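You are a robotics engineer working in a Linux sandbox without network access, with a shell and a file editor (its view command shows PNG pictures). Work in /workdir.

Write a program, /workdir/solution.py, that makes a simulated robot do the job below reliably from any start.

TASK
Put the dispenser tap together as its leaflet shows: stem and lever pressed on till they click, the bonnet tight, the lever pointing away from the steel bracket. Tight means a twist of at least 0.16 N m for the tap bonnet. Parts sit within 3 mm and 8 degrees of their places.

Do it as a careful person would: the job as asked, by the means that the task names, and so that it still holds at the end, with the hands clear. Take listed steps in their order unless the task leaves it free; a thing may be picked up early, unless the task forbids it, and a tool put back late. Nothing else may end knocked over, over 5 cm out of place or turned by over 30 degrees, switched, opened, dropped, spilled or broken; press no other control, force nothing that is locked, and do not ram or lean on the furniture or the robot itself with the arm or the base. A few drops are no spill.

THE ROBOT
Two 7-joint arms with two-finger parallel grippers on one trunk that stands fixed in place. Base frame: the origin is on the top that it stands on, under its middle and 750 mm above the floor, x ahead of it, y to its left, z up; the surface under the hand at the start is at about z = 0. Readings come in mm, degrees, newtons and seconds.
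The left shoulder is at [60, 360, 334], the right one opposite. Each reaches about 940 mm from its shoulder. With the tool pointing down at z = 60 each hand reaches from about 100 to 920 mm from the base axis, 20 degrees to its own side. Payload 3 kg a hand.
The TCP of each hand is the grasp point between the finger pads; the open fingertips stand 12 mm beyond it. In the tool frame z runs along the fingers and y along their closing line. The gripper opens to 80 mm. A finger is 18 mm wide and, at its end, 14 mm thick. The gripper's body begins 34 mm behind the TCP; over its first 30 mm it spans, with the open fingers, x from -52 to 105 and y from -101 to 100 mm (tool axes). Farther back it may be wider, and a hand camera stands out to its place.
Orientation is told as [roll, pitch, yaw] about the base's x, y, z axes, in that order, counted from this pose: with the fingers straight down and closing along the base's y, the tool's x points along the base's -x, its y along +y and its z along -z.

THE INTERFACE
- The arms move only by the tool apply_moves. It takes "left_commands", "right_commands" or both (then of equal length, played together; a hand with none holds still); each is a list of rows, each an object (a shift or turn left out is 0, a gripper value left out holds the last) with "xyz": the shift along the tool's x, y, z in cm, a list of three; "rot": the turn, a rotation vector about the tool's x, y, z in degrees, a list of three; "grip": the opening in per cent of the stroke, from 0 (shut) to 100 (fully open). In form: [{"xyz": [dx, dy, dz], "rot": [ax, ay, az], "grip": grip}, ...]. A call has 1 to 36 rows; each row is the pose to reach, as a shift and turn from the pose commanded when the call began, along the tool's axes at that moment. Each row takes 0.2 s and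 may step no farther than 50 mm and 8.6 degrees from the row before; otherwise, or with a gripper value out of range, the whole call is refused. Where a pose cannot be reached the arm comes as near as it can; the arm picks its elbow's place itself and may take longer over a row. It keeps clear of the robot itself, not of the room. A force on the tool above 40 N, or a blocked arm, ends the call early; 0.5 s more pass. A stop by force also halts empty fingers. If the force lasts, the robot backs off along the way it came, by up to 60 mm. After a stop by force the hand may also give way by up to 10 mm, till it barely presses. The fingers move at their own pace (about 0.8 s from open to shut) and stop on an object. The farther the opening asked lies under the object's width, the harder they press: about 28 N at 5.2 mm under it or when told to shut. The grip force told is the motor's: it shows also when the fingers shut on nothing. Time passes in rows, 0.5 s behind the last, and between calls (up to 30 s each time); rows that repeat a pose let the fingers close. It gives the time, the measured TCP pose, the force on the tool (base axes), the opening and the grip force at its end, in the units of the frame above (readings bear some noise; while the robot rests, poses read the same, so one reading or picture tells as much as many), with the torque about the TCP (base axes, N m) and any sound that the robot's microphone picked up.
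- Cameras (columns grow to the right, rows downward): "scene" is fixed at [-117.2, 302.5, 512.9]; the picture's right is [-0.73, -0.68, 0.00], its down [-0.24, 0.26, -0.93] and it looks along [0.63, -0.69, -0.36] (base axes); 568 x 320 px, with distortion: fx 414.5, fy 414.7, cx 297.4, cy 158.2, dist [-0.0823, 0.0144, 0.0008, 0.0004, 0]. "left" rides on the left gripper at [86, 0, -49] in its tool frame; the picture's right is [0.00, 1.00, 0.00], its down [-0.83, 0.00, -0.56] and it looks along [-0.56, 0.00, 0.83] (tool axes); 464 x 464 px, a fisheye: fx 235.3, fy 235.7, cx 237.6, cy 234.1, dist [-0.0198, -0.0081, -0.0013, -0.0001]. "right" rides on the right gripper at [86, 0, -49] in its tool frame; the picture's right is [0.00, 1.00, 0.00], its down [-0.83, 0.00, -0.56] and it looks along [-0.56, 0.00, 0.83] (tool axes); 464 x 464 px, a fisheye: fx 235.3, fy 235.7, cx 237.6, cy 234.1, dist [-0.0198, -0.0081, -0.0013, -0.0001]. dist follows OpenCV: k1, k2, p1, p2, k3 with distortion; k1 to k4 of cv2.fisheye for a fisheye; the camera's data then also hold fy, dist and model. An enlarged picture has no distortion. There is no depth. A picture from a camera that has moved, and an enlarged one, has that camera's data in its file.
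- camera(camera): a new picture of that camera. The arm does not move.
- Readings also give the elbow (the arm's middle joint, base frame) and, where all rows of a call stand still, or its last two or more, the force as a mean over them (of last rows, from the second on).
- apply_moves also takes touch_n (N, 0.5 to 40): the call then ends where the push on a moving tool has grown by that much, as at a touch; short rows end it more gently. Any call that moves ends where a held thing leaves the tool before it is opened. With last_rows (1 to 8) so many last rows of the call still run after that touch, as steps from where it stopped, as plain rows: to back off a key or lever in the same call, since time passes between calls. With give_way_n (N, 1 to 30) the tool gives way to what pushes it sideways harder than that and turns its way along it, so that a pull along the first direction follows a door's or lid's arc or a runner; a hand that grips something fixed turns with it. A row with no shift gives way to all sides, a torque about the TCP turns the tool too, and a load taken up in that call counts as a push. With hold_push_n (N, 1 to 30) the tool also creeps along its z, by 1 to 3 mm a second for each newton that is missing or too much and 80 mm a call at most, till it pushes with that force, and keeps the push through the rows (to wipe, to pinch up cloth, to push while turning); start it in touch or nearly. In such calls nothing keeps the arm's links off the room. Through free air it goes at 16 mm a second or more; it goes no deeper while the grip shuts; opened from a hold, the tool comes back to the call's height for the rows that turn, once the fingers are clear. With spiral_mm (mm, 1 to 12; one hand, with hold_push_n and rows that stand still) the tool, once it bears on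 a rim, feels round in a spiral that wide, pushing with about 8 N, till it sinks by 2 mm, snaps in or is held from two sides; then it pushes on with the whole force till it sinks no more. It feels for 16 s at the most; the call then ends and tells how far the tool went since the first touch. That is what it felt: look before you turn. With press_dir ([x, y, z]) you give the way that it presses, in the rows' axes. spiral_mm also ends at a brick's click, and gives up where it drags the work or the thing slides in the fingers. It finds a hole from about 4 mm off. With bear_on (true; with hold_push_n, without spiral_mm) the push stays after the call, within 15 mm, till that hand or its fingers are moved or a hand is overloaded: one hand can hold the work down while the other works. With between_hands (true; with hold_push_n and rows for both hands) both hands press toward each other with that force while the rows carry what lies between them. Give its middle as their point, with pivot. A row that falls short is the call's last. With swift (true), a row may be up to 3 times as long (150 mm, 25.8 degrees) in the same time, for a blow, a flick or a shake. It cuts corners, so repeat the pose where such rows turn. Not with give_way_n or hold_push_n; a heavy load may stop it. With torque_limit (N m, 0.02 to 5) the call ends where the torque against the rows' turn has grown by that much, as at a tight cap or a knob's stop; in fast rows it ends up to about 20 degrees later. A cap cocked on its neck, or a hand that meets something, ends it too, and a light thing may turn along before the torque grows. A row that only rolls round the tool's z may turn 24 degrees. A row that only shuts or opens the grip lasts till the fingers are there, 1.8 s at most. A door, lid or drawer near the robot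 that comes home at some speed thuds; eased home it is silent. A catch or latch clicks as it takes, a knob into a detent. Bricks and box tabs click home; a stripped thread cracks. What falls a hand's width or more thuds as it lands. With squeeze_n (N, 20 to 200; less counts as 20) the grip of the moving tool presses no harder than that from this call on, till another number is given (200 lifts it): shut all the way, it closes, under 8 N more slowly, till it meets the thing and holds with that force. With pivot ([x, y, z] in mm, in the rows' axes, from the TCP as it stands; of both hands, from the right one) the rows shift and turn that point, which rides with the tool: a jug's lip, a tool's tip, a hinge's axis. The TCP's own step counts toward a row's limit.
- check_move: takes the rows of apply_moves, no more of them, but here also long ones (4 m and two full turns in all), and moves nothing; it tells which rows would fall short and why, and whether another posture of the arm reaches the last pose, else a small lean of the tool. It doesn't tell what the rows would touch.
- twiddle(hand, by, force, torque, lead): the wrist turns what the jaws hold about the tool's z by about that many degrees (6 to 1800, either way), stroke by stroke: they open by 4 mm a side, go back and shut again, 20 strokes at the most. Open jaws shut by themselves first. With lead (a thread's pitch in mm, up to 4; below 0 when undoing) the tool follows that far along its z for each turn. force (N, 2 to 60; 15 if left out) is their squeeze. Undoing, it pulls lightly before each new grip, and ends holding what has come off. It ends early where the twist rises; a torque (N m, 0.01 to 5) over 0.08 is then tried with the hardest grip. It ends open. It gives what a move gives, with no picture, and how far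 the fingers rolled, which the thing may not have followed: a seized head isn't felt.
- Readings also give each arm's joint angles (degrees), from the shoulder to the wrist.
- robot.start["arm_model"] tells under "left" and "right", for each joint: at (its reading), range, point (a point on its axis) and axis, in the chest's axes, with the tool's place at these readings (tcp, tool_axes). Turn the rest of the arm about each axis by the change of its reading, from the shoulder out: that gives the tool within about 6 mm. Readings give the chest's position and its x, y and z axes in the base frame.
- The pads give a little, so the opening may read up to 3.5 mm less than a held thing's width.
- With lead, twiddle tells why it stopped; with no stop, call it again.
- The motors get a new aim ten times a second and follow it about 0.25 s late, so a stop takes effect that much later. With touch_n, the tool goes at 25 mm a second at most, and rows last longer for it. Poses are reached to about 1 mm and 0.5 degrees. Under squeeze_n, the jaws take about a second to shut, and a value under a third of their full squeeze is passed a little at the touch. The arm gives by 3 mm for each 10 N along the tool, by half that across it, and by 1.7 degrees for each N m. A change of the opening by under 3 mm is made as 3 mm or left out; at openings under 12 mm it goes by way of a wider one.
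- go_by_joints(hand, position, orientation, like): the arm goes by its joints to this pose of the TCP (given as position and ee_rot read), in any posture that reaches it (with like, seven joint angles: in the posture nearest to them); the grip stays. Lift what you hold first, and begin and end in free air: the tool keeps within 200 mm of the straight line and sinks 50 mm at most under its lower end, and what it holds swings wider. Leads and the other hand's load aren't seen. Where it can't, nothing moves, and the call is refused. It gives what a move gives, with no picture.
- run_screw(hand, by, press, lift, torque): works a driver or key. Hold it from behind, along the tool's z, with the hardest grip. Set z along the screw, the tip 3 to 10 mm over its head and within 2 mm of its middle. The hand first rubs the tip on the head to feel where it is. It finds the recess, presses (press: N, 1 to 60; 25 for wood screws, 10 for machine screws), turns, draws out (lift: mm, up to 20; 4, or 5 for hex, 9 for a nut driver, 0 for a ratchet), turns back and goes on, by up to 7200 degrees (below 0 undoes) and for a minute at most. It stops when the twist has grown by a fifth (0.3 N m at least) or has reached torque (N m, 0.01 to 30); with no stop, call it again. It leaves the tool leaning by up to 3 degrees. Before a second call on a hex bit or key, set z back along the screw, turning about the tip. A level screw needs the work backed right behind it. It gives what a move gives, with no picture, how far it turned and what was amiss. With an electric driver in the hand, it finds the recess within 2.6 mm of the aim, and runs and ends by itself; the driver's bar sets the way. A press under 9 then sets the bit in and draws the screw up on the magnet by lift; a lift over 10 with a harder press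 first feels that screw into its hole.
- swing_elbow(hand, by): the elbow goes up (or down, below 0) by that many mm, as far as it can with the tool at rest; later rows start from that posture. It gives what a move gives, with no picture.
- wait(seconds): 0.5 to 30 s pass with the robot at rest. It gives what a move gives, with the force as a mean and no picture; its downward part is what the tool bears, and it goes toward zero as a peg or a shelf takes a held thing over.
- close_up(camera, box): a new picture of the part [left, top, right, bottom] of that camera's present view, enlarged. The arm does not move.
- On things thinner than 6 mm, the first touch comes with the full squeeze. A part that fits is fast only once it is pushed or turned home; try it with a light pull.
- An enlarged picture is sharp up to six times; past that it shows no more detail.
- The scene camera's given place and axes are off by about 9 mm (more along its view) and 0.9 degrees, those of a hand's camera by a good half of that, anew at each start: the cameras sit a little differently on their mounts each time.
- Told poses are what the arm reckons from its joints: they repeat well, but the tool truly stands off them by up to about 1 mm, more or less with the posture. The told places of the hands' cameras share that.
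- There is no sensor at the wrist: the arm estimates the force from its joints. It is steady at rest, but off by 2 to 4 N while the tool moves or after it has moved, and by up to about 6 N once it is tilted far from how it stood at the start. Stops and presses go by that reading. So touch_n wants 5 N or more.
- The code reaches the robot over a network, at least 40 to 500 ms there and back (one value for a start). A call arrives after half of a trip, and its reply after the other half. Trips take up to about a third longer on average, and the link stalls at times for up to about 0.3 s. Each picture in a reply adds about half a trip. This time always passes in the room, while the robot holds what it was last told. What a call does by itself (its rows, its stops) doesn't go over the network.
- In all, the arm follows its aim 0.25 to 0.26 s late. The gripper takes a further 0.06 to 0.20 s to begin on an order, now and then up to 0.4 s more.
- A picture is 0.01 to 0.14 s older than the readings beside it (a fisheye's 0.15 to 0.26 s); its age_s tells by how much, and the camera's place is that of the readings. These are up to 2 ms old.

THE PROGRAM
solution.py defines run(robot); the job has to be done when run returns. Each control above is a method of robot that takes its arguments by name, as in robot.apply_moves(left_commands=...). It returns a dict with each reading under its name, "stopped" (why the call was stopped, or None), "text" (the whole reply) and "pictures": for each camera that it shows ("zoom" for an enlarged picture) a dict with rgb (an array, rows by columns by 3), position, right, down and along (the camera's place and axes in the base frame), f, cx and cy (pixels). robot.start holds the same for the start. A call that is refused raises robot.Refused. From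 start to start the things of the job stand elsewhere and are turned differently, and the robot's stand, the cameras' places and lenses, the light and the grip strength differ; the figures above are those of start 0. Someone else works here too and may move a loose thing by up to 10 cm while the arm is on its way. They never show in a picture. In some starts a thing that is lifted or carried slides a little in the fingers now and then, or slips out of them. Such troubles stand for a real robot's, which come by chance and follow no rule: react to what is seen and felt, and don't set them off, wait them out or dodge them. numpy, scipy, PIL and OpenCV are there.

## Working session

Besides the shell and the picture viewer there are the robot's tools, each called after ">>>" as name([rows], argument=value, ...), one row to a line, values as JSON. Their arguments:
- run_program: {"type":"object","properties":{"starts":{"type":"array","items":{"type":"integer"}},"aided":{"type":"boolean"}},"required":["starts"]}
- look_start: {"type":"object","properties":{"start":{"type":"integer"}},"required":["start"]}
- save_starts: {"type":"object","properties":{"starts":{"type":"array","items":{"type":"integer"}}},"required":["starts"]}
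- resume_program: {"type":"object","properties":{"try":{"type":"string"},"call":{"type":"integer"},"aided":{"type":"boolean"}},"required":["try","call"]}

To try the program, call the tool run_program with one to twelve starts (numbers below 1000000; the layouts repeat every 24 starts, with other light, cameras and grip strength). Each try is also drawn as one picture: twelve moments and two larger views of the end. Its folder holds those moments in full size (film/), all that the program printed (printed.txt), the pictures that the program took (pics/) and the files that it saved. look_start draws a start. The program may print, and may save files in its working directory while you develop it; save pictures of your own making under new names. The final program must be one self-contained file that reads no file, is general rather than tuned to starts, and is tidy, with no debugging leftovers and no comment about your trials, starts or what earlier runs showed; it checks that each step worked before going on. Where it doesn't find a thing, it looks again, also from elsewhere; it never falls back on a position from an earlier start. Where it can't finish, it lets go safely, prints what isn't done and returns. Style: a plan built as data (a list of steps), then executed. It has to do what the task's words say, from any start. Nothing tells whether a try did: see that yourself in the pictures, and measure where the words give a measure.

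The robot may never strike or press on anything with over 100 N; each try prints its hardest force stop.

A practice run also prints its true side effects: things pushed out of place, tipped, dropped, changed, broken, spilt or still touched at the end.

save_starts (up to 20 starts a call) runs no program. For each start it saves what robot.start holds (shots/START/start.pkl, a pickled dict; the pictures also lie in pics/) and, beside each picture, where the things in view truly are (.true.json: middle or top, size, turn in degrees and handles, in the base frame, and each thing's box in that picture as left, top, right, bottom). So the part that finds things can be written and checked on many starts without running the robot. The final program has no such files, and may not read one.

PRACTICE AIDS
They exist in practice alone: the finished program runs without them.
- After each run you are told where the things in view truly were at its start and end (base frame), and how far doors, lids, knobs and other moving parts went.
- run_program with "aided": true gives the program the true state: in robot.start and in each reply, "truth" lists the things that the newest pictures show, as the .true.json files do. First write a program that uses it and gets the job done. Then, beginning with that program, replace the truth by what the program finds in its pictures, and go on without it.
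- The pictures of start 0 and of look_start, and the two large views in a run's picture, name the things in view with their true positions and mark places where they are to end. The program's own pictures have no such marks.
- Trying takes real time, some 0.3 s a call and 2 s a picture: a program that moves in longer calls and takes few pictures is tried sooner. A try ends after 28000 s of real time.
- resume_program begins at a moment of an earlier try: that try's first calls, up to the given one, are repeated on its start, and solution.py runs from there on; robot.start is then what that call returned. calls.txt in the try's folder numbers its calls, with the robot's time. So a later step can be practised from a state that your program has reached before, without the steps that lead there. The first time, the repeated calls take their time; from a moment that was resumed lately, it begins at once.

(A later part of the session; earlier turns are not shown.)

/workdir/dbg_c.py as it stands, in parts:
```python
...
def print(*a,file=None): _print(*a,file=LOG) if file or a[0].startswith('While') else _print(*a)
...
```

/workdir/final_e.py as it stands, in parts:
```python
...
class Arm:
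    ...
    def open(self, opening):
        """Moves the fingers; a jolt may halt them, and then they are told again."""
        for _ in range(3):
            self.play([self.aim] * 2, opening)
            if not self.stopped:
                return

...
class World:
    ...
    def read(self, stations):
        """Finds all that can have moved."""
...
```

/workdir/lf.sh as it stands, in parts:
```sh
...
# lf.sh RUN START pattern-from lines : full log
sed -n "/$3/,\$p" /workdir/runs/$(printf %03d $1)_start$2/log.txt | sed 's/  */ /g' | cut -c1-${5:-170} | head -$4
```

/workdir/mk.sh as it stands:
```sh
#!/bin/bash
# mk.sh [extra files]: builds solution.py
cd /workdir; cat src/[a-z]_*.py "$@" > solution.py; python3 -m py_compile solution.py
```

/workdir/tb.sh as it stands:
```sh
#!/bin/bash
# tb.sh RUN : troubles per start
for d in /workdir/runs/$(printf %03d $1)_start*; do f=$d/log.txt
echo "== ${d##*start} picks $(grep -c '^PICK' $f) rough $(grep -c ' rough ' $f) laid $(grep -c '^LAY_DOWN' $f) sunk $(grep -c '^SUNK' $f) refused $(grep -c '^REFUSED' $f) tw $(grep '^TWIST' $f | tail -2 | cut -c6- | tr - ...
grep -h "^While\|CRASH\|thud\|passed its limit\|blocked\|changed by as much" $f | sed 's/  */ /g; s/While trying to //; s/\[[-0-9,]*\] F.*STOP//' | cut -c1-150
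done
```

>>> run_program(starts=[276,280,281,300,304,305,324,328,329,348])

```text
start 276: the program ran to its end; ended at 644 s after 497 calls; force stops 1, the hardest at 40 N; side effects: none; picture: runs/080_start276/film.png
truly, at the start (base frame, mm): seal cup middle [405.0, -179.0, 10.0], turned -180.0 degrees; tap spring middle [231.0, -212.0, 6.0], turned 132.0 degrees; valve stem middle [490.0, -363.0, 6.0], turned -100.0 degrees; tap bonnet middle [402.0, -428.0, 19.0], turned 159.0 degrees; blue tap lever middle [262.0, -459.0, 10.0], turned 97.0 degrees; mill spindle middle [403.0, 5.0, 68.0], turned -90.0 degrees; tap parts board middle [331.0, -433.0, 13.0], turned -89.0 degrees; spring collar middle [403.0, 59.0, 18.0], turned -90.0 degrees; domed nut middle [346.0, 2.0, 23.0], turned -90.0 degrees; thumb nut middle [346.0, 56.0, 21.0], turned -90.0 degrees; mill spring middle [403.0, 113.0, 20.0], turned -90.0 degrees; crank knob middle [290.0, 30.0, 29.0], turned -90.0 degrees; thumb nut middle [346.0, 109.0, 21.0], turned -90.0 degrees; mill parts board middle [348.0, 85.0, 11.0], turned -90.0 degrees; grind ring middle [406.0, 167.0, 21.0], turned -90.0 degrees; cone burr middle [342.0, 165.0, 23.0], turned -90.0 degrees
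truly, at the end (base frame, mm): seal cup middle [339.0, -215.0, 56.0], turned 152.0 degrees; tap spring middle [339.0, -214.0, 74.0], turned -168.0 degrees; valve stem middle [339.0, -215.0, 77.0], turned -26.0 degrees; tap bonnet middle [338.0, -215.0, 73.0], turned -164.0 degrees; blue tap lever middle [323.0, -215.0, 93.0], turned -90.0 degrees; hand mill leaflet middle [642.0, 330.0, 133.0], turned -90.0 degrees; mill spindle middle [403.0, 5.0, 68.0], turned -90.0 degrees; tap parts board middle [331.0, -433.0, 13.0], turned -89.0 degrees; dispenser tap leaflet middle [636.0, -307.0, 133.0], turned -91.0 degrees; domed nut middle [346.0, 2.0, 23.0], turned -90.0 degrees; crank knob middle [290.0, 30.0, 29.0], turned -90.0 degrees; mill case middle [333.0, 300.0, 69.0], turned -90.0 degrees; grind ring middle [406.0, 167.0, 21.0], turned -90.0 degrees; mill spring middle [403.0, 113.0, 20.0], turned -90.0 degrees; thumb nut middle [346.0, 56.0, 21.0], turned -90.0 degrees; cone burr middle [342.0, 165.0, 23.0], turned -90.0 degrees
The tap is assembled.

start 280: the program ran to its end; ended at 519 s after 419 calls; force stops 0; side effects: none; picture: runs/080_start280/film.png
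truly, at the start (base frame, mm): seal cup middle [279.0, -174.0, 10.0], turned 60.0 degrees; tap spring middle [449.0, -449.0, 6.0], turned 170.0 degrees; valve stem middle [401.0, -292.0, 6.0], turned -19.0 degrees; tap bonnet middle [209.0, -291.0, 24.0], turned -17.0 degrees; blue tap lever middle [442.0, -391.0, 6.0], turned -46.0 degrees; mill spindle middle [403.0, 5.0, 68.0], turned -90.0 degrees; dispenser tap leaflet middle [616.0, -295.0, 133.0], turned -87.0 degrees; tap parts board middle [254.0, -356.0, 13.0], turned -82.0 degrees; spring collar middle [403.0, 59.0, 18.0], turned -90.0 degrees; domed nut middle [346.0, 2.0, 23.0], turned -90.0 degrees; mill spring middle [403.0, 113.0, 20.0], turned -90.0 degrees; thumb nut middle [346.0, 56.0, 21.0], turned -90.0 degrees; crank knob middle [290.0, 30.0, 29.0], turned -90.0 degrees; mill parts board middle [348.0, 85.0, 11.0], turned -90.0 degrees; thumb nut middle [346.0, 109.0, 21.0], turned -90.0 degrees; grind ring middle [406.0, 167.0, 21.0], turned -90.0 degrees
truly, at the end (base frame, mm): seal cup middle [338.0, -215.0, 56.0], turned 9.0 degrees; tap spring middle [338.0, -216.0, 74.0], turned -85.0 degrees; valve stem middle [338.0, -215.0, 77.0], turned -77.0 degrees; tap bonnet middle [338.0, -215.0, 73.0], turned 87.0 degrees; blue tap lever middle [323.0, -215.0, 93.0], turned -90.0 degrees; tap parts board middle [254.0, -356.0, 13.0], turned -82.0 degrees; hand mill leaflet middle [642.0, 330.0, 133.0], turned -90.0 degrees; dispenser tap leaflet middle [616.0, -295.0, 133.0], turned -87.0 degrees; mill spindle middle [403.0, 5.0, 68.0], turned -90.0 degrees; domed nut middle [346.0, 2.0, 23.0], turned -90.0 degrees; crank knob middle [290.0, 30.0, 29.0], turned -90.0 degrees; mill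 case middle [333.0, 300.0, 69.0], turned -90.0 degrees; grind ring middle [406.0, 167.0, 21.0], turned -90.0 degrees; mill spring middle [403.0, 113.0, 20.0], turned -90.0 degrees; thumb nut middle [346.0, 56.0, 21.0], turned -90.0 degrees; cone burr middle [342.0, 165.0, 23.0], turned -90.0 degrees
The tap is assembled.

start 281: the program ran to its end; ended at 492 s after 418 calls; force stops 0; side effects: none; picture: runs/080_start281/film.png
truly, at the start (base frame, mm): seal cup middle [376.0, -460.0, 10.0], turned 117.0 degrees; tap spring middle [477.0, -285.0, 6.0], turned 28.0 degrees; valve stem middle [341.0, -501.0, 6.0], turned 27.0 degrees; tap bonnet middle [339.0, -337.0, 10.0], turned -163.0 degrees; blue tap lever middle [293.0, -436.0, 10.0], turned 169.0 degrees; dispenser tap leaflet middle [621.0, -243.0, 133.0], turned -89.0 degrees; mill spindle middle [403.0, 5.0, 68.0], turned -90.0 degrees; spring collar middle [403.0, 59.0, 18.0], turned -90.0 degrees; tap parts board middle [253.0, -354.0, 13.0], turned -61.0 degrees; domed nut middle [346.0, 2.0, 23.0], turned -90.0 degrees; thumb nut middle [346.0, 56.0, 21.0], turned -90.0 degrees; mill spring middle [403.0, 113.0, 20.0], turned -90.0 degrees; crank knob middle [290.0, 30.0, 29.0], turned -90.0 degrees; mill parts board middle [348.0, 85.0, 11.0], turned -90.0 degrees; thumb nut middle [346.0, 109.0, 21.0], turned -90.0 degrees; grind ring middle [406.0, 167.0, 21.0], turned -90.0 degrees
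truly, at the end (base frame, mm): seal cup middle [338.0, -215.0, 56.0], turned 165.0 degrees; tap spring middle [340.0, -215.0, 74.0], turned -105.0 degrees; valve stem middle [338.0, -215.0, 77.0], turned -67.0 degrees; tap bonnet middle [338.0, -215.0, 73.0], turned -163.0 degrees; blue tap lever middle [322.0, -215.0, 93.0], turned -90.0 degrees; tap parts board middle [256.0, -355.0, 13.0], turned -59.0 degrees; hand mill leaflet middle [642.0, 330.0, 133.0], turned -90.0 degrees; dispenser tap leaflet middle [621.0, -243.0, 133.0], turned -89.0 degrees; mill spindle middle [403.0, 5.0, 68.0], turned -90.0 degrees; domed nut middle [346.0, 2.0, 23.0], turned -90.0 degrees; crank knob middle [290.0, 30.0, 29.0], turned -90.0 degrees; mill case middle [333.0, 300.0, 69.0], turned -90.0 degrees; grind ring middle [406.0, 167.0, 21.0], turned -90.0 degrees; mill spring middle [403.0, 113.0, 20.0], turned -90.0 degrees; thumb nut middle [346.0, 56.0, 21.0], turned -90.0 degrees; cone burr middle [342.0, 165.0, 23.0], turned -90.0 degrees
The tap is assembled.

start 300: the program ran to its end; ended at 758 s after 439 calls; force stops 1, the hardest at 40 N; side effects: none; picture: runs/080_start300/film.png
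truly, at the start (base frame, mm): seal cup middle [405.0, -179.0, 10.0], turned -180.0 degrees; tap spring middle [231.0, -212.0, 6.0], turned 132.0 degrees; valve stem middle [490.0, -363.0, 6.0], turned -100.0 degrees; tap bonnet middle [402.0, -428.0, 19.0], turned 159.0 degrees; blue tap lever middle [262.0, -459.0, 10.0], turned 97.0 degrees; mill spindle middle [403.0, 5.0, 68.0], turned -90.0 degrees; tap parts board middle [331.0, -433.0, 13.0], turned -89.0 degrees; dispenser tap leaflet middle [636.0, -307.0, 133.0], turned -91.0 degrees; spring collar middle [403.0, 59.0, 18.0], turned -90.0 degrees; mill spring middle [403.0, 113.0, 20.0], turned -90.0 degrees; domed nut middle [346.0, 2.0, 23.0], turned -90.0 degrees; grind ring middle [406.0, 167.0, 21.0], turned -90.0 degrees; thumb nut middle [346.0, 56.0, 21.0], turned -90.0 degrees; hand mill leaflet middle [642.0, 330.0, 133.0], turned -90.0 degrees; thumb nut middle [346.0, 109.0, 21.0], turned -90.0 degrees; mill parts board middle [348.0, 85.0, 11.0], turned -90.0 degrees
truly, at the end (base frame, mm): seal cup middle [338.0, -214.0, 56.0], turned 124.0 degrees; valve stem middle [338.0, -214.0, 77.0], turned -80.0 degrees; tap bonnet middle [338.0, -215.0, 73.0], turned -108.0 degrees; blue tap lever middle [322.0, -215.0, 93.0], turned -90.0 degrees; hand mill leaflet middle [642.0, 330.0, 133.0], turned -90.0 degrees; mill spindle middle [403.0, 5.0, 68.0], turned -90.0 degrees; tap parts board middle [331.0, -433.0, 13.0], turned -89.0 degrees; dispenser tap leaflet middle [636.0, -307.0, 133.0], turned -91.0 degrees; domed nut middle [346.0, 2.0, 23.0], turned -90.0 degrees; crank knob middle [290.0, 30.0, 29.0], turned -90.0 degrees; mill case middle [333.0, 300.0, 69.0], turned -90.0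 degrees; grind ring middle [406.0, 167.0, 21.0], turned -90.0 degrees; mill spring middle [403.0, 113.0, 20.0], turned -90.0 degrees; thumb nut middle [346.0, 56.0, 21.0], turned -90.0 degrees; cone burr middle [342.0, 165.0, 23.0], turned -90.0 degrees; spring collar middle [403.0, 59.0, 18.0], turned -90.0 degrees
The tap is assembled.

start 304: the program ran to its end; ended at 754 s after 503 calls; force stops 0; side effects: none; picture: runs/080_start304/film.png
truly, at the start (base frame, mm): seal cup middle [279.0, -174.0, 10.0], turned 60.0 degrees; tap spring middle [449.0, -449.0, 6.0], turned 170.0 degrees; valve stem middle [401.0, -292.0, 6.0], turned -19.0 degrees; tap bonnet middle [209.0, -291.0, 24.0], turned -17.0 degrees; blue tap lever middle [442.0, -391.0, 6.0], turned -46.0 degrees; mill spindle middle [403.0, 5.0, 68.0], turned -90.0 degrees; spring collar middle [403.0, 59.0, 18.0], turned -90.0 degrees; domed nut middle [346.0, 2.0, 23.0], turned -90.0 degrees; thumb nut middle [346.0, 56.0, 21.0], turned -90.0 degrees; mill spring middle [403.0, 113.0, 20.0], turned -90.0 degrees; crank knob middle [290.0, 30.0, 29.0], turned -90.0 degrees; thumb nut middle [346.0, 109.0, 21.0], turned -90.0 degrees; mill parts board middle [348.0, 85.0, 11.0], turned -90.0 degrees; tap parts board middle [254.0, -356.0, 13.0], turned -82.0 degrees; grind ring middle [406.0, 167.0, 21.0], turned -90.0 degrees; dispenser tap leaflet middle [616.0, -295.0, 133.0], turned -87.0 degrees
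truly, at the end (base frame, mm): seal cup middle [338.0, -215.0, 56.0], turned 15.0 degrees; tap spring middle [339.0, -214.0, 74.0], turned 154.0 degrees; valve stem middle [338.0, -215.0, 77.0], turned -77.0 degrees; tap bonnet middle [338.0, -215.0, 73.0], turned 125.0 degrees; blue tap lever middle [323.0, -215.0, 93.0], turned -90.0 degrees; tap parts board middle [254.0, -356.0, 13.0], turned -82.0 degrees; hand mill leaflet middle [642.0, 330.0, 133.0], turned -90.0 degrees; dispenser tap leaflet middle [616.0, -295.0, 133.0], turned -87.0 degrees; mill spindle middle [403.0, 5.0, 68.0], turned -90.0 degrees; domed nut middle [346.0, 2.0, 23.0], turned -90.0 degrees; crank knob middle [290.0, 30.0, 29.0], turned -90.0 degrees; mill case middle [333.0, 300.0, 69.0], turned -90.0 degrees; grind ring middle [406.0, 167.0, 21.0], turned -90.0 degrees; mill spring middle [403.0, 113.0, 20.0], turned -90.0 degrees; cone burr middle [342.0, 165.0, 23.0], turned -90.0 degrees; thumb nut middle [346.0, 56.0, 21.0], turned -90.0 degrees
The tap is assembled.

start 305: the program ran to its end; ended at 514 s after 399 calls; force stops 0; side effects: none; picture: runs/080_start305/film.png
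truly, at the start (base frame, mm): seal cup middle [376.0, -460.0, 10.0], turned 117.0 degrees; tap spring middle [477.0, -285.0, 6.0], turned 28.0 degrees; valve stem middle [341.0, -501.0, 6.0], turned 27.0 degrees; tap bonnet middle [339.0, -337.0, 10.0], turned -163.0 degrees; blue tap lever middle [293.0, -436.0, 10.0], turned 169.0 degrees; mill spindle middle [403.0, 5.0, 68.0], turned -90.0 degrees; tap parts board middle [253.0, -354.0, 13.0], turned -61.0 degrees; spring collar middle [403.0, 59.0, 18.0], turned -90.0 degrees; domed nut middle [346.0, 2.0, 23.0], turned -90.0 degrees; thumb nut middle [346.0, 56.0, 21.0], turned -90.0 degrees; mill spring middle [403.0, 113.0, 20.0], turned -90.0 degrees; dispenser tap leaflet middle [621.0, -243.0, 133.0], turned -89.0 degrees; crank knob middle [290.0, 30.0, 29.0], turned -90.0 degrees; thumb nut middle [346.0, 109.0, 21.0], turned -90.0 degrees; mill parts board middle [348.0, 85.0, 11.0], turned -90.0 degrees; grind ring middle [406.0, 167.0, 21.0], turned -90.0 degrees
truly, at the end (base frame, mm): seal cup middle [338.0, -214.0, 56.0], turned 163.0 degrees; tap spring middle [339.0, -213.0, 74.0], turned -148.0 degrees; valve stem middle [338.0, -214.0, 77.0], turned -62.0 degrees; tap bonnet middle [338.0, -215.0, 73.0], turned -178.0 degrees; blue tap lever middle [323.0, -215.0, 93.0], turned -90.0 degrees; tap parts board middle [253.0, -354.0, 13.0], turned -61.0 degrees; hand mill leaflet middle [642.0, 330.0, 133.0], turned -90.0 degrees; dispenser tap leaflet middle [621.0, -243.0, 133.0], turned -89.0 degrees; mill spindle middle [403.0, 5.0, 68.0], turned -90.0 degrees; domed nut middle [346.0, 2.0, 23.0], turned -90.0 degrees; crank knob middle [290.0, 30.0, 29.0], turned -90.0 degrees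; mill case middle [333.0, 300.0, 69.0], turned -90.0 degrees; grind ring middle [406.0, 167.0, 21.0], turned -90.0 degrees; mill spring middle [403.0, 113.0, 20.0], turned -90.0 degrees; thumb nut middle [346.0, 56.0, 21.0], turned -90.0 degrees; cone burr middle [342.0, 165.0, 23.0], turned -90.0 degrees
The tap is assembled.

start 324: the program ran to its end; ended at 843 s after 602 calls; force stops 0; side effects: none; picture: runs/080_start324/film.png
truly, at the start (base frame, mm): seal cup middle [405.0, -179.0, 10.0], turned -180.0 degrees; tap spring middle [231.0, -212.0, 6.0], turned 132.0 degrees; valve stem middle [490.0, -363.0, 6.0], turned -100.0 degrees; tap bonnet middle [402.0, -428.0, 19.0], turned 159.0 degrees; blue tap lever middle [262.0, -459.0, 10.0], turned 97.0 degrees; mill spindle middle [403.0, 5.0, 68.0], turned -90.0 degrees; dispenser tap leaflet middle [636.0, -307.0, 133.0], turned -91.0 degrees; spring collar middle [403.0, 59.0, 18.0], turned -90.0 degrees; domed nut middle [346.0, 2.0, 23.0], turned -90.0 degrees; mill spring middle [403.0, 113.0, 20.0], turned -90.0 degrees; thumb nut middle [346.0, 56.0, 21.0], turned -90.0 degrees; tap parts board middle [331.0, -433.0, 13.0], turned -89.0 degrees; mill parts board middle [348.0, 85.0, 11.0], turned -90.0 degrees; thumb nut middle [346.0, 109.0, 21.0], turned -90.0 degrees; crank knob middle [290.0, 30.0, 29.0], turned -90.0 degrees; grind ring middle [406.0, 167.0, 21.0], turned -90.0 degrees
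truly, at the end (base frame, mm): seal cup middle [338.0, -214.0, 56.0], turned -136.0 degrees; valve stem middle [338.0, -214.0, 77.0], turned -55.0 degrees; tap bonnet middle [338.0, -215.0, 73.0], turned 19.0 degrees; blue tap lever middle [323.0, -214.0, 93.0], turned -90.0 degrees; hand mill leaflet middle [642.0, 330.0, 133.0], turned -90.0 degrees; mill spindle middle [403.0, 5.0, 68.0], turned -90.0 degrees; tap parts board middle [331.0, -433.0, 13.0], turned -89.0 degrees; dispenser tap leaflet middle [636.0, -307.0, 133.0], turned -91.0 degrees; domed nut middle [346.0, 2.0, 23.0], turned -90.0 degrees; crank knob middle [290.0, 30.0, 29.0], turned -90.0 degrees; mill case middle [333.0, 300.0, 69.0], turned -90.0 degrees; grind ring middle [406.0, 167.0, 21.0], turned -90.0 degrees; mill spring middle [403.0, 113.0, 20.0], turned -90.0 degrees; thumb nut middle [346.0, 56.0, 21.0], turned -90.0 degrees; cone burr middle [342.0, 165.0, 23.0], turned -90.0 degrees; spring collar middle [403.0, 59.0, 18.0], turned -90.0 degrees
The tap is assembled.

start 328: the program ran to its end; ended at 459 s after 365 calls; force stops 0; side effects: none; picture: runs/080_start328/film.png
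truly, at the start (base frame, mm): seal cup middle [279.0, -174.0, 10.0], turned 60.0 degrees; tap spring middle [449.0, -449.0, 6.0], turned 170.0 degrees; valve stem middle [401.0, -292.0, 6.0], turned -19.0 degrees; tap bonnet middle [209.0, -291.0, 24.0], turned -17.0 degrees; blue tap lever middle [442.0, -391.0, 6.0], turned -46.0 degrees; mill spindle middle [403.0, 5.0, 68.0], turned -90.0 degrees; dispenser tap leaflet middle [616.0, -295.0, 133.0], turned -87.0 degrees; tap parts board middle [254.0, -356.0, 13.0], turned -82.0 degrees; spring collar middle [403.0, 59.0, 18.0], turned -90.0 degrees; domed nut middle [346.0, 2.0, 23.0], turned -90.0 degrees; mill spring middle [403.0, 113.0, 20.0], turned -90.0 degrees; thumb nut middle [346.0, 56.0, 21.0], turned -90.0 degrees; grind ring middle [406.0, 167.0, 21.0], turned -90.0 degrees; thumb nut middle [346.0, 109.0, 21.0], turned -90.0 degrees; mill parts board middle [348.0, 85.0, 11.0], turned -90.0 degrees; crank knob middle [290.0, 30.0, 29.0], turned -90.0 degrees
truly, at the end (base frame, mm): seal cup middle [338.0, -214.0, 56.0], turned -12.0 degrees; tap spring middle [337.0, -215.0, 74.0], turned -102.0 degrees; valve stem middle [338.0, -214.0, 77.0], turned -73.0 degrees; tap bonnet middle [338.0, -215.0, 73.0], turned 140.0 degrees; blue tap lever middle [322.0, -214.0, 93.0], turned -91.0 degrees; tap parts board middle [254.0, -356.0, 13.0], turned -82.0 degrees; hand mill leaflet middle [642.0, 330.0, 133.0], turned -90.0 degrees; dispenser tap leaflet middle [616.0, -295.0, 133.0], turned -87.0 degrees; mill spindle middle [403.0, 5.0, 68.0], turned -90.0 degrees; domed nut middle [346.0, 2.0, 23.0], turned -90.0 degrees; crank knob middle [290.0, 30.0, 29.0], turned -90.0 degrees;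 mill case middle [333.0, 300.0, 69.0], turned -90.0 degrees; grind ring middle [406.0, 167.0, 21.0], turned -90.0 degrees; mill spring middle [403.0, 113.0, 20.0], turned -90.0 degrees; thumb nut middle [346.0, 56.0, 21.0], turned -90.0 degrees; cone burr middle [342.0, 165.0, 23.0], turned -90.0 degrees
The tap is assembled.

start 329: the program ran to its end; ended at 754 s after 495 calls; force stops 0; side effects: none; picture: runs/080_start329/film.png
truly, at the start (base frame, mm): seal cup middle [376.0, -460.0, 10.0], turned 117.0 degrees; tap spring middle [477.0, -285.0, 6.0], turned 28.0 degrees; valve stem middle [341.0, -501.0, 6.0], turned 27.0 degrees; tap bonnet middle [339.0, -337.0, 10.0], turned -163.0 degrees; blue tap lever middle [293.0, -436.0, 10.0], turned 169.0 degrees; dispenser tap leaflet middle [621.0, -243.0, 133.0], turned -89.0 degrees; tap parts board middle [253.0, -354.0, 13.0], turned -61.0 degrees; mill spindle middle [403.0, 5.0, 68.0], turned -90.0 degrees; spring collar middle [403.0, 59.0, 18.0], turned -90.0 degrees; domed nut middle [346.0, 2.0, 23.0], turned -90.0 degrees; mill spring middle [403.0, 113.0, 20.0], turned -90.0 degrees; thumb nut middle [346.0, 56.0, 21.0], turned -90.0 degrees; crank knob middle [290.0, 30.0, 29.0], turned -90.0 degrees; mill parts board middle [348.0, 85.0, 11.0], turned -90.0 degrees; thumb nut middle [346.0, 109.0, 21.0], turned -90.0 degrees; grind ring middle [406.0, 167.0, 21.0], turned -90.0 degrees
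truly, at the end (base frame, mm): seal cup middle [338.0, -214.0, 56.0], turned 89.0 degrees; tap spring middle [339.0, -214.0, 74.0], turned -106.0 degrees; valve stem middle [338.0, -214.0, 77.0], turned -56.0 degrees; tap bonnet middle [338.0, -215.0, 73.0], turned -163.0 degrees; blue tap lever middle [322.0, -214.0, 93.0], turned -90.0 degrees; tap parts board middle [253.0, -354.0, 13.0], turned -61.0 degrees; hand mill leaflet middle [642.0, 330.0, 133.0], turned -90.0 degrees; dispenser tap leaflet middle [621.0, -243.0, 133.0], turned -89.0 degrees; mill spindle middle [403.0, 5.0, 68.0], turned -90.0 degrees; domed nut middle [346.0, 2.0, 23.0], turned -90.0 degrees; crank knob middle [290.0, 30.0, 29.0], turned -90.0 degrees; mill case middle [333.0, 300.0, 69.0], turned -90.0 degrees; grind ring middle [406.0, 167.0, 21.0], turned -90.0 degrees; mill spring middle [403.0, 113.0, 20.0], turned -90.0 degrees; thumb nut middle [346.0, 56.0, 21.0], turned -90.0 degrees; cone burr middle [342.0, 165.0, 23.0], turned -90.0 degrees
The tap is assembled.

start 348: the program ran to its end; ended at 680 s after 530 calls; force stops 0; side effects: none; picture: runs/080_start348/film.png
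truly, at the start (base frame, mm): seal cup middle [405.0, -179.0, 10.0], turned -180.0 degrees; tap spring middle [231.0, -212.0, 6.0], turned 132.0 degrees; valve stem middle [490.0, -363.0, 6.0], turned -100.0 degrees; tap bonnet middle [402.0, -428.0, 19.0], turned 159.0 degrees; blue tap lever middle [262.0, -459.0, 10.0], turned 97.0 degrees; tap parts board middle [331.0, -433.0, 13.0], turned -89.0 degrees; mill spindle middle [403.0, 5.0, 68.0], turned -90.0 degrees; spring collar middle [403.0, 59.0, 18.0], turned -90.0 degrees; domed nut middle [346.0, 2.0, 23.0], turned -90.0 degrees; dispenser tap leaflet middle [636.0, -307.0, 133.0], turned -91.0 degrees; thumb nut middle [346.0, 56.0, 21.0], turned -90.0 degrees; mill spring middle [403.0, 113.0, 20.0], turned -90.0 degrees; crank knob middle [290.0, 30.0, 29.0], turned -90.0 degrees; thumb nut middle [346.0, 109.0, 21.0], turned -90.0 degrees; mill parts board middle [348.0, 85.0, 11.0], turned -90.0 degrees; grind ring middle [406.0, 167.0, 21.0], turned -90.0 degrees
truly, at the end (base frame, mm): seal cup middle [338.0, -214.0, 56.0], turned 75.0 degrees; tap spring middle [339.0, -215.0, 74.0], turned -168.0 degrees; valve stem middle [338.0, -214.0, 77.0], turned -62.0 degrees; tap bonnet middle [338.0, -215.0, 73.0], turned -108.0 degrees; blue tap lever middle [323.0, -214.0, 93.0], turned -89.0 degrees; hand mill leaflet middle [642.0, 330.0, 133.0], turned -90.0 degrees; mill spindle middle [403.0, 5.0, 68.0], turned -90.0 degrees; tap parts board middle [331.0, -433.0, 13.0], turned -89.0 degrees; dispenser tap leaflet middle [636.0, -307.0, 133.0], turned -91.0 degrees; domed nut middle [346.0, 2.0, 23.0], turned -90.0 degrees; crank knob middle [290.0, 30.0, 29.0], turned -90.0 degrees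; mill case middle [333.0, 300.0, 69.0], turned -90.0 degrees; grind ring middle [406.0, 167.0, 21.0], turned -90.0 degrees; mill spring middle [403.0, 113.0, 20.0], turned -90.0 degrees; thumb nut middle [346.0, 56.0, 21.0], turned -90.0 degrees; cone burr middle [342.0, 165.0, 23.0], turned -90.0 degrees
The tap is assembled.
```

```bash
cd /workdir && cp final_e.py solution.py; r=$(ls runs | tail -1 | cut -c2-3); ./tb.sh $r; grep -h "passed its limit" -B3 -A2 runs/0${r}_start*/log.txt | cut -c1-220
```

```text
== 276 picks 7 rough 0 laid 2 sunk 7 refused 1 tw  0.37 0.10 END call 496 cpu 72
#200 t263 ap 2 [ 340. -214.1 86.4]  stopped in row 2 : the force on the tool passed its limit at 40 N (the 
== 280 picks 5 rough 0 laid 0 sunk 7 refused 0 tw  0.42 0.10 END call 419 cpu 46
#187 t227 ap 3 tou=7 [ 210.5 -289.9 28.1]  stopped in row 3 : the force on the tool changed by as much as was ask 
== 281 picks 5 rough 0 laid 0 sunk 7 refused 1 tw  0.17 -0.05 END call 417 cpu 39
== 300 picks 6 rough 0 laid 1 sunk 7 refused 2 tw  0.43 0.14 END call 437 cpu 75
#201 t350 ap 2 [ 340.4 -215.2 86.4]  stopped in row 2 : the force on the tool passed its limit at 40 N (the 
== 304 picks 5 rough 0 laid 0 sunk 7 refused 2 tw  0.29 0.01 END call 501 cpu 41
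== 305 picks 5 rough 0 laid 0 sunk 7 refused 1 tw  0.34 0.15 END call 398 cpu 40
== 324 picks 8 rough 0 laid 1 sunk 8 refused 1 tw  0.44 -0.23 END call 601 cpu 176
put the seal cup into the body: the seal cup does not sit in the tap
put the seal cup into the body: the seal cup is not in the fingers
put the seal cup into the body: the seal cup is not to be seen
== 328 picks 5 rough 0 laid 0 sunk 7 refused 0 tw  0.49 -0.05 END call 365 cpu 45
== 329 picks 7 rough 0 laid 0 sunk 7 refused 2 tw  0.28 -0.18 END call 493 cpu 53
put the stem into the seal cup: the stem is not in the fingers
put the lever on the stem, pointing away from the bracket: the lever is not where it was
== 348 picks 7 rough 0 laid 1 sunk 7 refused 1 tw  0.25 -0.22 END call 529 cpu 83
put the seal cup into the body: the seal cup is not where it was
#198 t261 ap 2  [ 340.1 -214.    88.9]  F [-1.1 -0.4  1.3] 0.12 op 13.0 25   
#199 t262 ap 2  [ 340.  -214.    87.2]  F [-0.9  0.   1.7] 0.01 op 13.0 25   
SUNK push 0.6 held at [ 338.4 -214.5   73.1]
#200 t263 ap 2  [ 340.  -214.1   86.4] [-64,-15,98,160,33,38,-13] F [-1.2 -1.1  1.6] 0.03 op 13.0 26  STOP stopped in row 2 : the force on the tool passed its limit at 40 N (the 
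LET_GO call 200
#201 t264 ap 2  [ 339.9 -214.1   86.3]  F [-1.2 -1.3  1.7] 0.01 op 24.0 0   
--
#198 t346 ap 2  [ 340.5 -215.1   89.3]  F [0.1 0.6 1.8] 0.17 op 12.9 25   
#199 t348 ap 2  [ 340.5 -215.4   87.1]  F [0.  0.3 1.8] 0.17 op 12.9 25   
#200 t349 ap 2  [ 340.5 -215.4   87.1]  F [-0.1  0.3  1.9] 0.17 op 12.9 25   
#201 t350 ap 2  [ 340.4 -215.2   86.4] [-64,-15,98,160,32,38,-12] F [0.  0.1 1.8] 0.13 op 12.9 25  STOP stopped in row 2 : the force on the tool passed its limit at 40 N (the 
SUNK push 0.2 held at [ 338.9 -215.7   72. ]
#202 t352 ap 2  [ 340.3 -215.2   86.4]  F [0.  0.1 1.9] 0.14 op 12.9 25   
```

```bash
cd /workdir && for s in 281 329 348 304; do echo $s $(grep "^TWIST\|INTAP bonnet" runs/080_start$s/log.txt | sed 's/TWIST//; s/.*INTAP bonnet/H/; s/tilt.*//' | tr '\n' ' '); done; awk '/STEP screw/,/STEP put the lever/' runs/080_start281/log.txt | tail -52 | head -44 | sed 's/  */ /g' | cut -c1-110 | awk '{print $1,$4,$5,$(NF-3),$(NF-1),$NF}' | tr '\n' ';'
```

```text
281 H [-0. 0.3 67.5] -0.02 -0.05 -0.02 -0.00 0.04 -0.00 0.22 0.00 0.17 -0.05 H [-0.1 -0.1 63.1]
329 H [-0.1 0. 67.6] -0.12 -0.10 -0.12 -0.13 0.02 0.29 -0.17 0.28 -0.18 H [ 0.1 -0.1 63.2]
348 H [ 0.2 0. 67.3] -0.11 -0.16 -0.13 -0.11 -0.16 -0.14 -0.19 -0.23 -0.12 -0.10 0.06 -0.15 0.25 -0.22 H [ 0.2 0. 62.8]
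304 H [ 0.1 -0.1 67.6] 0.11 0.04 -0.05 0.02 -0.01 0.01 0.00 0.10 0.02 0.01 -0.01 0.04 -0.05 -0.07 -0.09 -0.12 0.28 0.02 0.29 0.01 H [ 0.1 -0.1 63.2]
#326 6 [ -0.06 46.0 0;#327 2 [ -0.07 35.2 32;#328 10 tor=0.2 op 33 STO;#329 2 [ -0.09 35.2 33;#330 2 [ 0.02 35.2 32;#331 2 [ 0.19 35.2 33;#332 2 [ 0.08 35.2 33;#333 2 [ 0.17 35.2 33;#334 2 [ 0.35 35.2 33;#335 2 [ 0.17 35.2 33;#336 2 [ 0.34 35.2 33;awk: cmd. line:1: (FILENAME=- FNR=12) fatal: attempt to access field -1
```

```bash
cd /workdir && python3 - <<'EOF'
import glob,re,numpy as np
R=[]
for f in sorted(glob.glob('runs/0*_start*/log.txt')):
    if int(f[5:8])<44: continue
    t=open(f).read(); tw=[float(x) for x in re.findall(r'^TWIST (\S+)',t,re.M)]
    if len(tw)>=4 and 'STEP put the lever' in t:
        seg=t[t.index('TWIST'):t.index('STEP put the lever')] if t.index('TWIST')<t.index('STEP put the lever') else ''
        g=[int(x) for x in re.findall(r'op 3[45]\.\d (\d+)',seg)]
        R.append((tw[-4]-tw[-3],tw[-2]-tw[-1],np.median(g) if g else 0,f[5:17]))
a=np.array([r[:3] for r in R]); print(len(a)); print(np.percentile(a[:,:2].max(1),(0,5,25,50,75,100)).round(2),np.percentile(a[:,:2].mean(1),(0,5,25,50,75,100)).round(2),np.corrcoef(a.T).round(2))
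for r in sorted(R,key=lambda r:r[0]+r[1])[:8]: print('%.2f %.2f grip %d %s'%r)
EOF
```

```text
53
[0.2  0.26 0.35 0.39 0.47 0.69] [0.2  0.25 0.31 0.34 0.42 0.66] [[1.   0.54 0.41]
 [0.54 1.   0.63]
 [0.41 0.63 1.  ]]
0.20 0.19 grip 33 080_start305
0.22 0.22 grip 33 080_start281
0.24 0.24 grip 27 062_start204
0.25 0.27 grip 25 080_start276
0.26 0.28 grip 42 080_start304
0.33 0.24 grip 31 050_start163
0.28 0.30 grip 27 055_start199
0.25 0.33 grip 24 074_start252
```

```bash
cd /workdir && ./mk.sh && cmp solution.py final_e.py && echo same
```

```text
same
```

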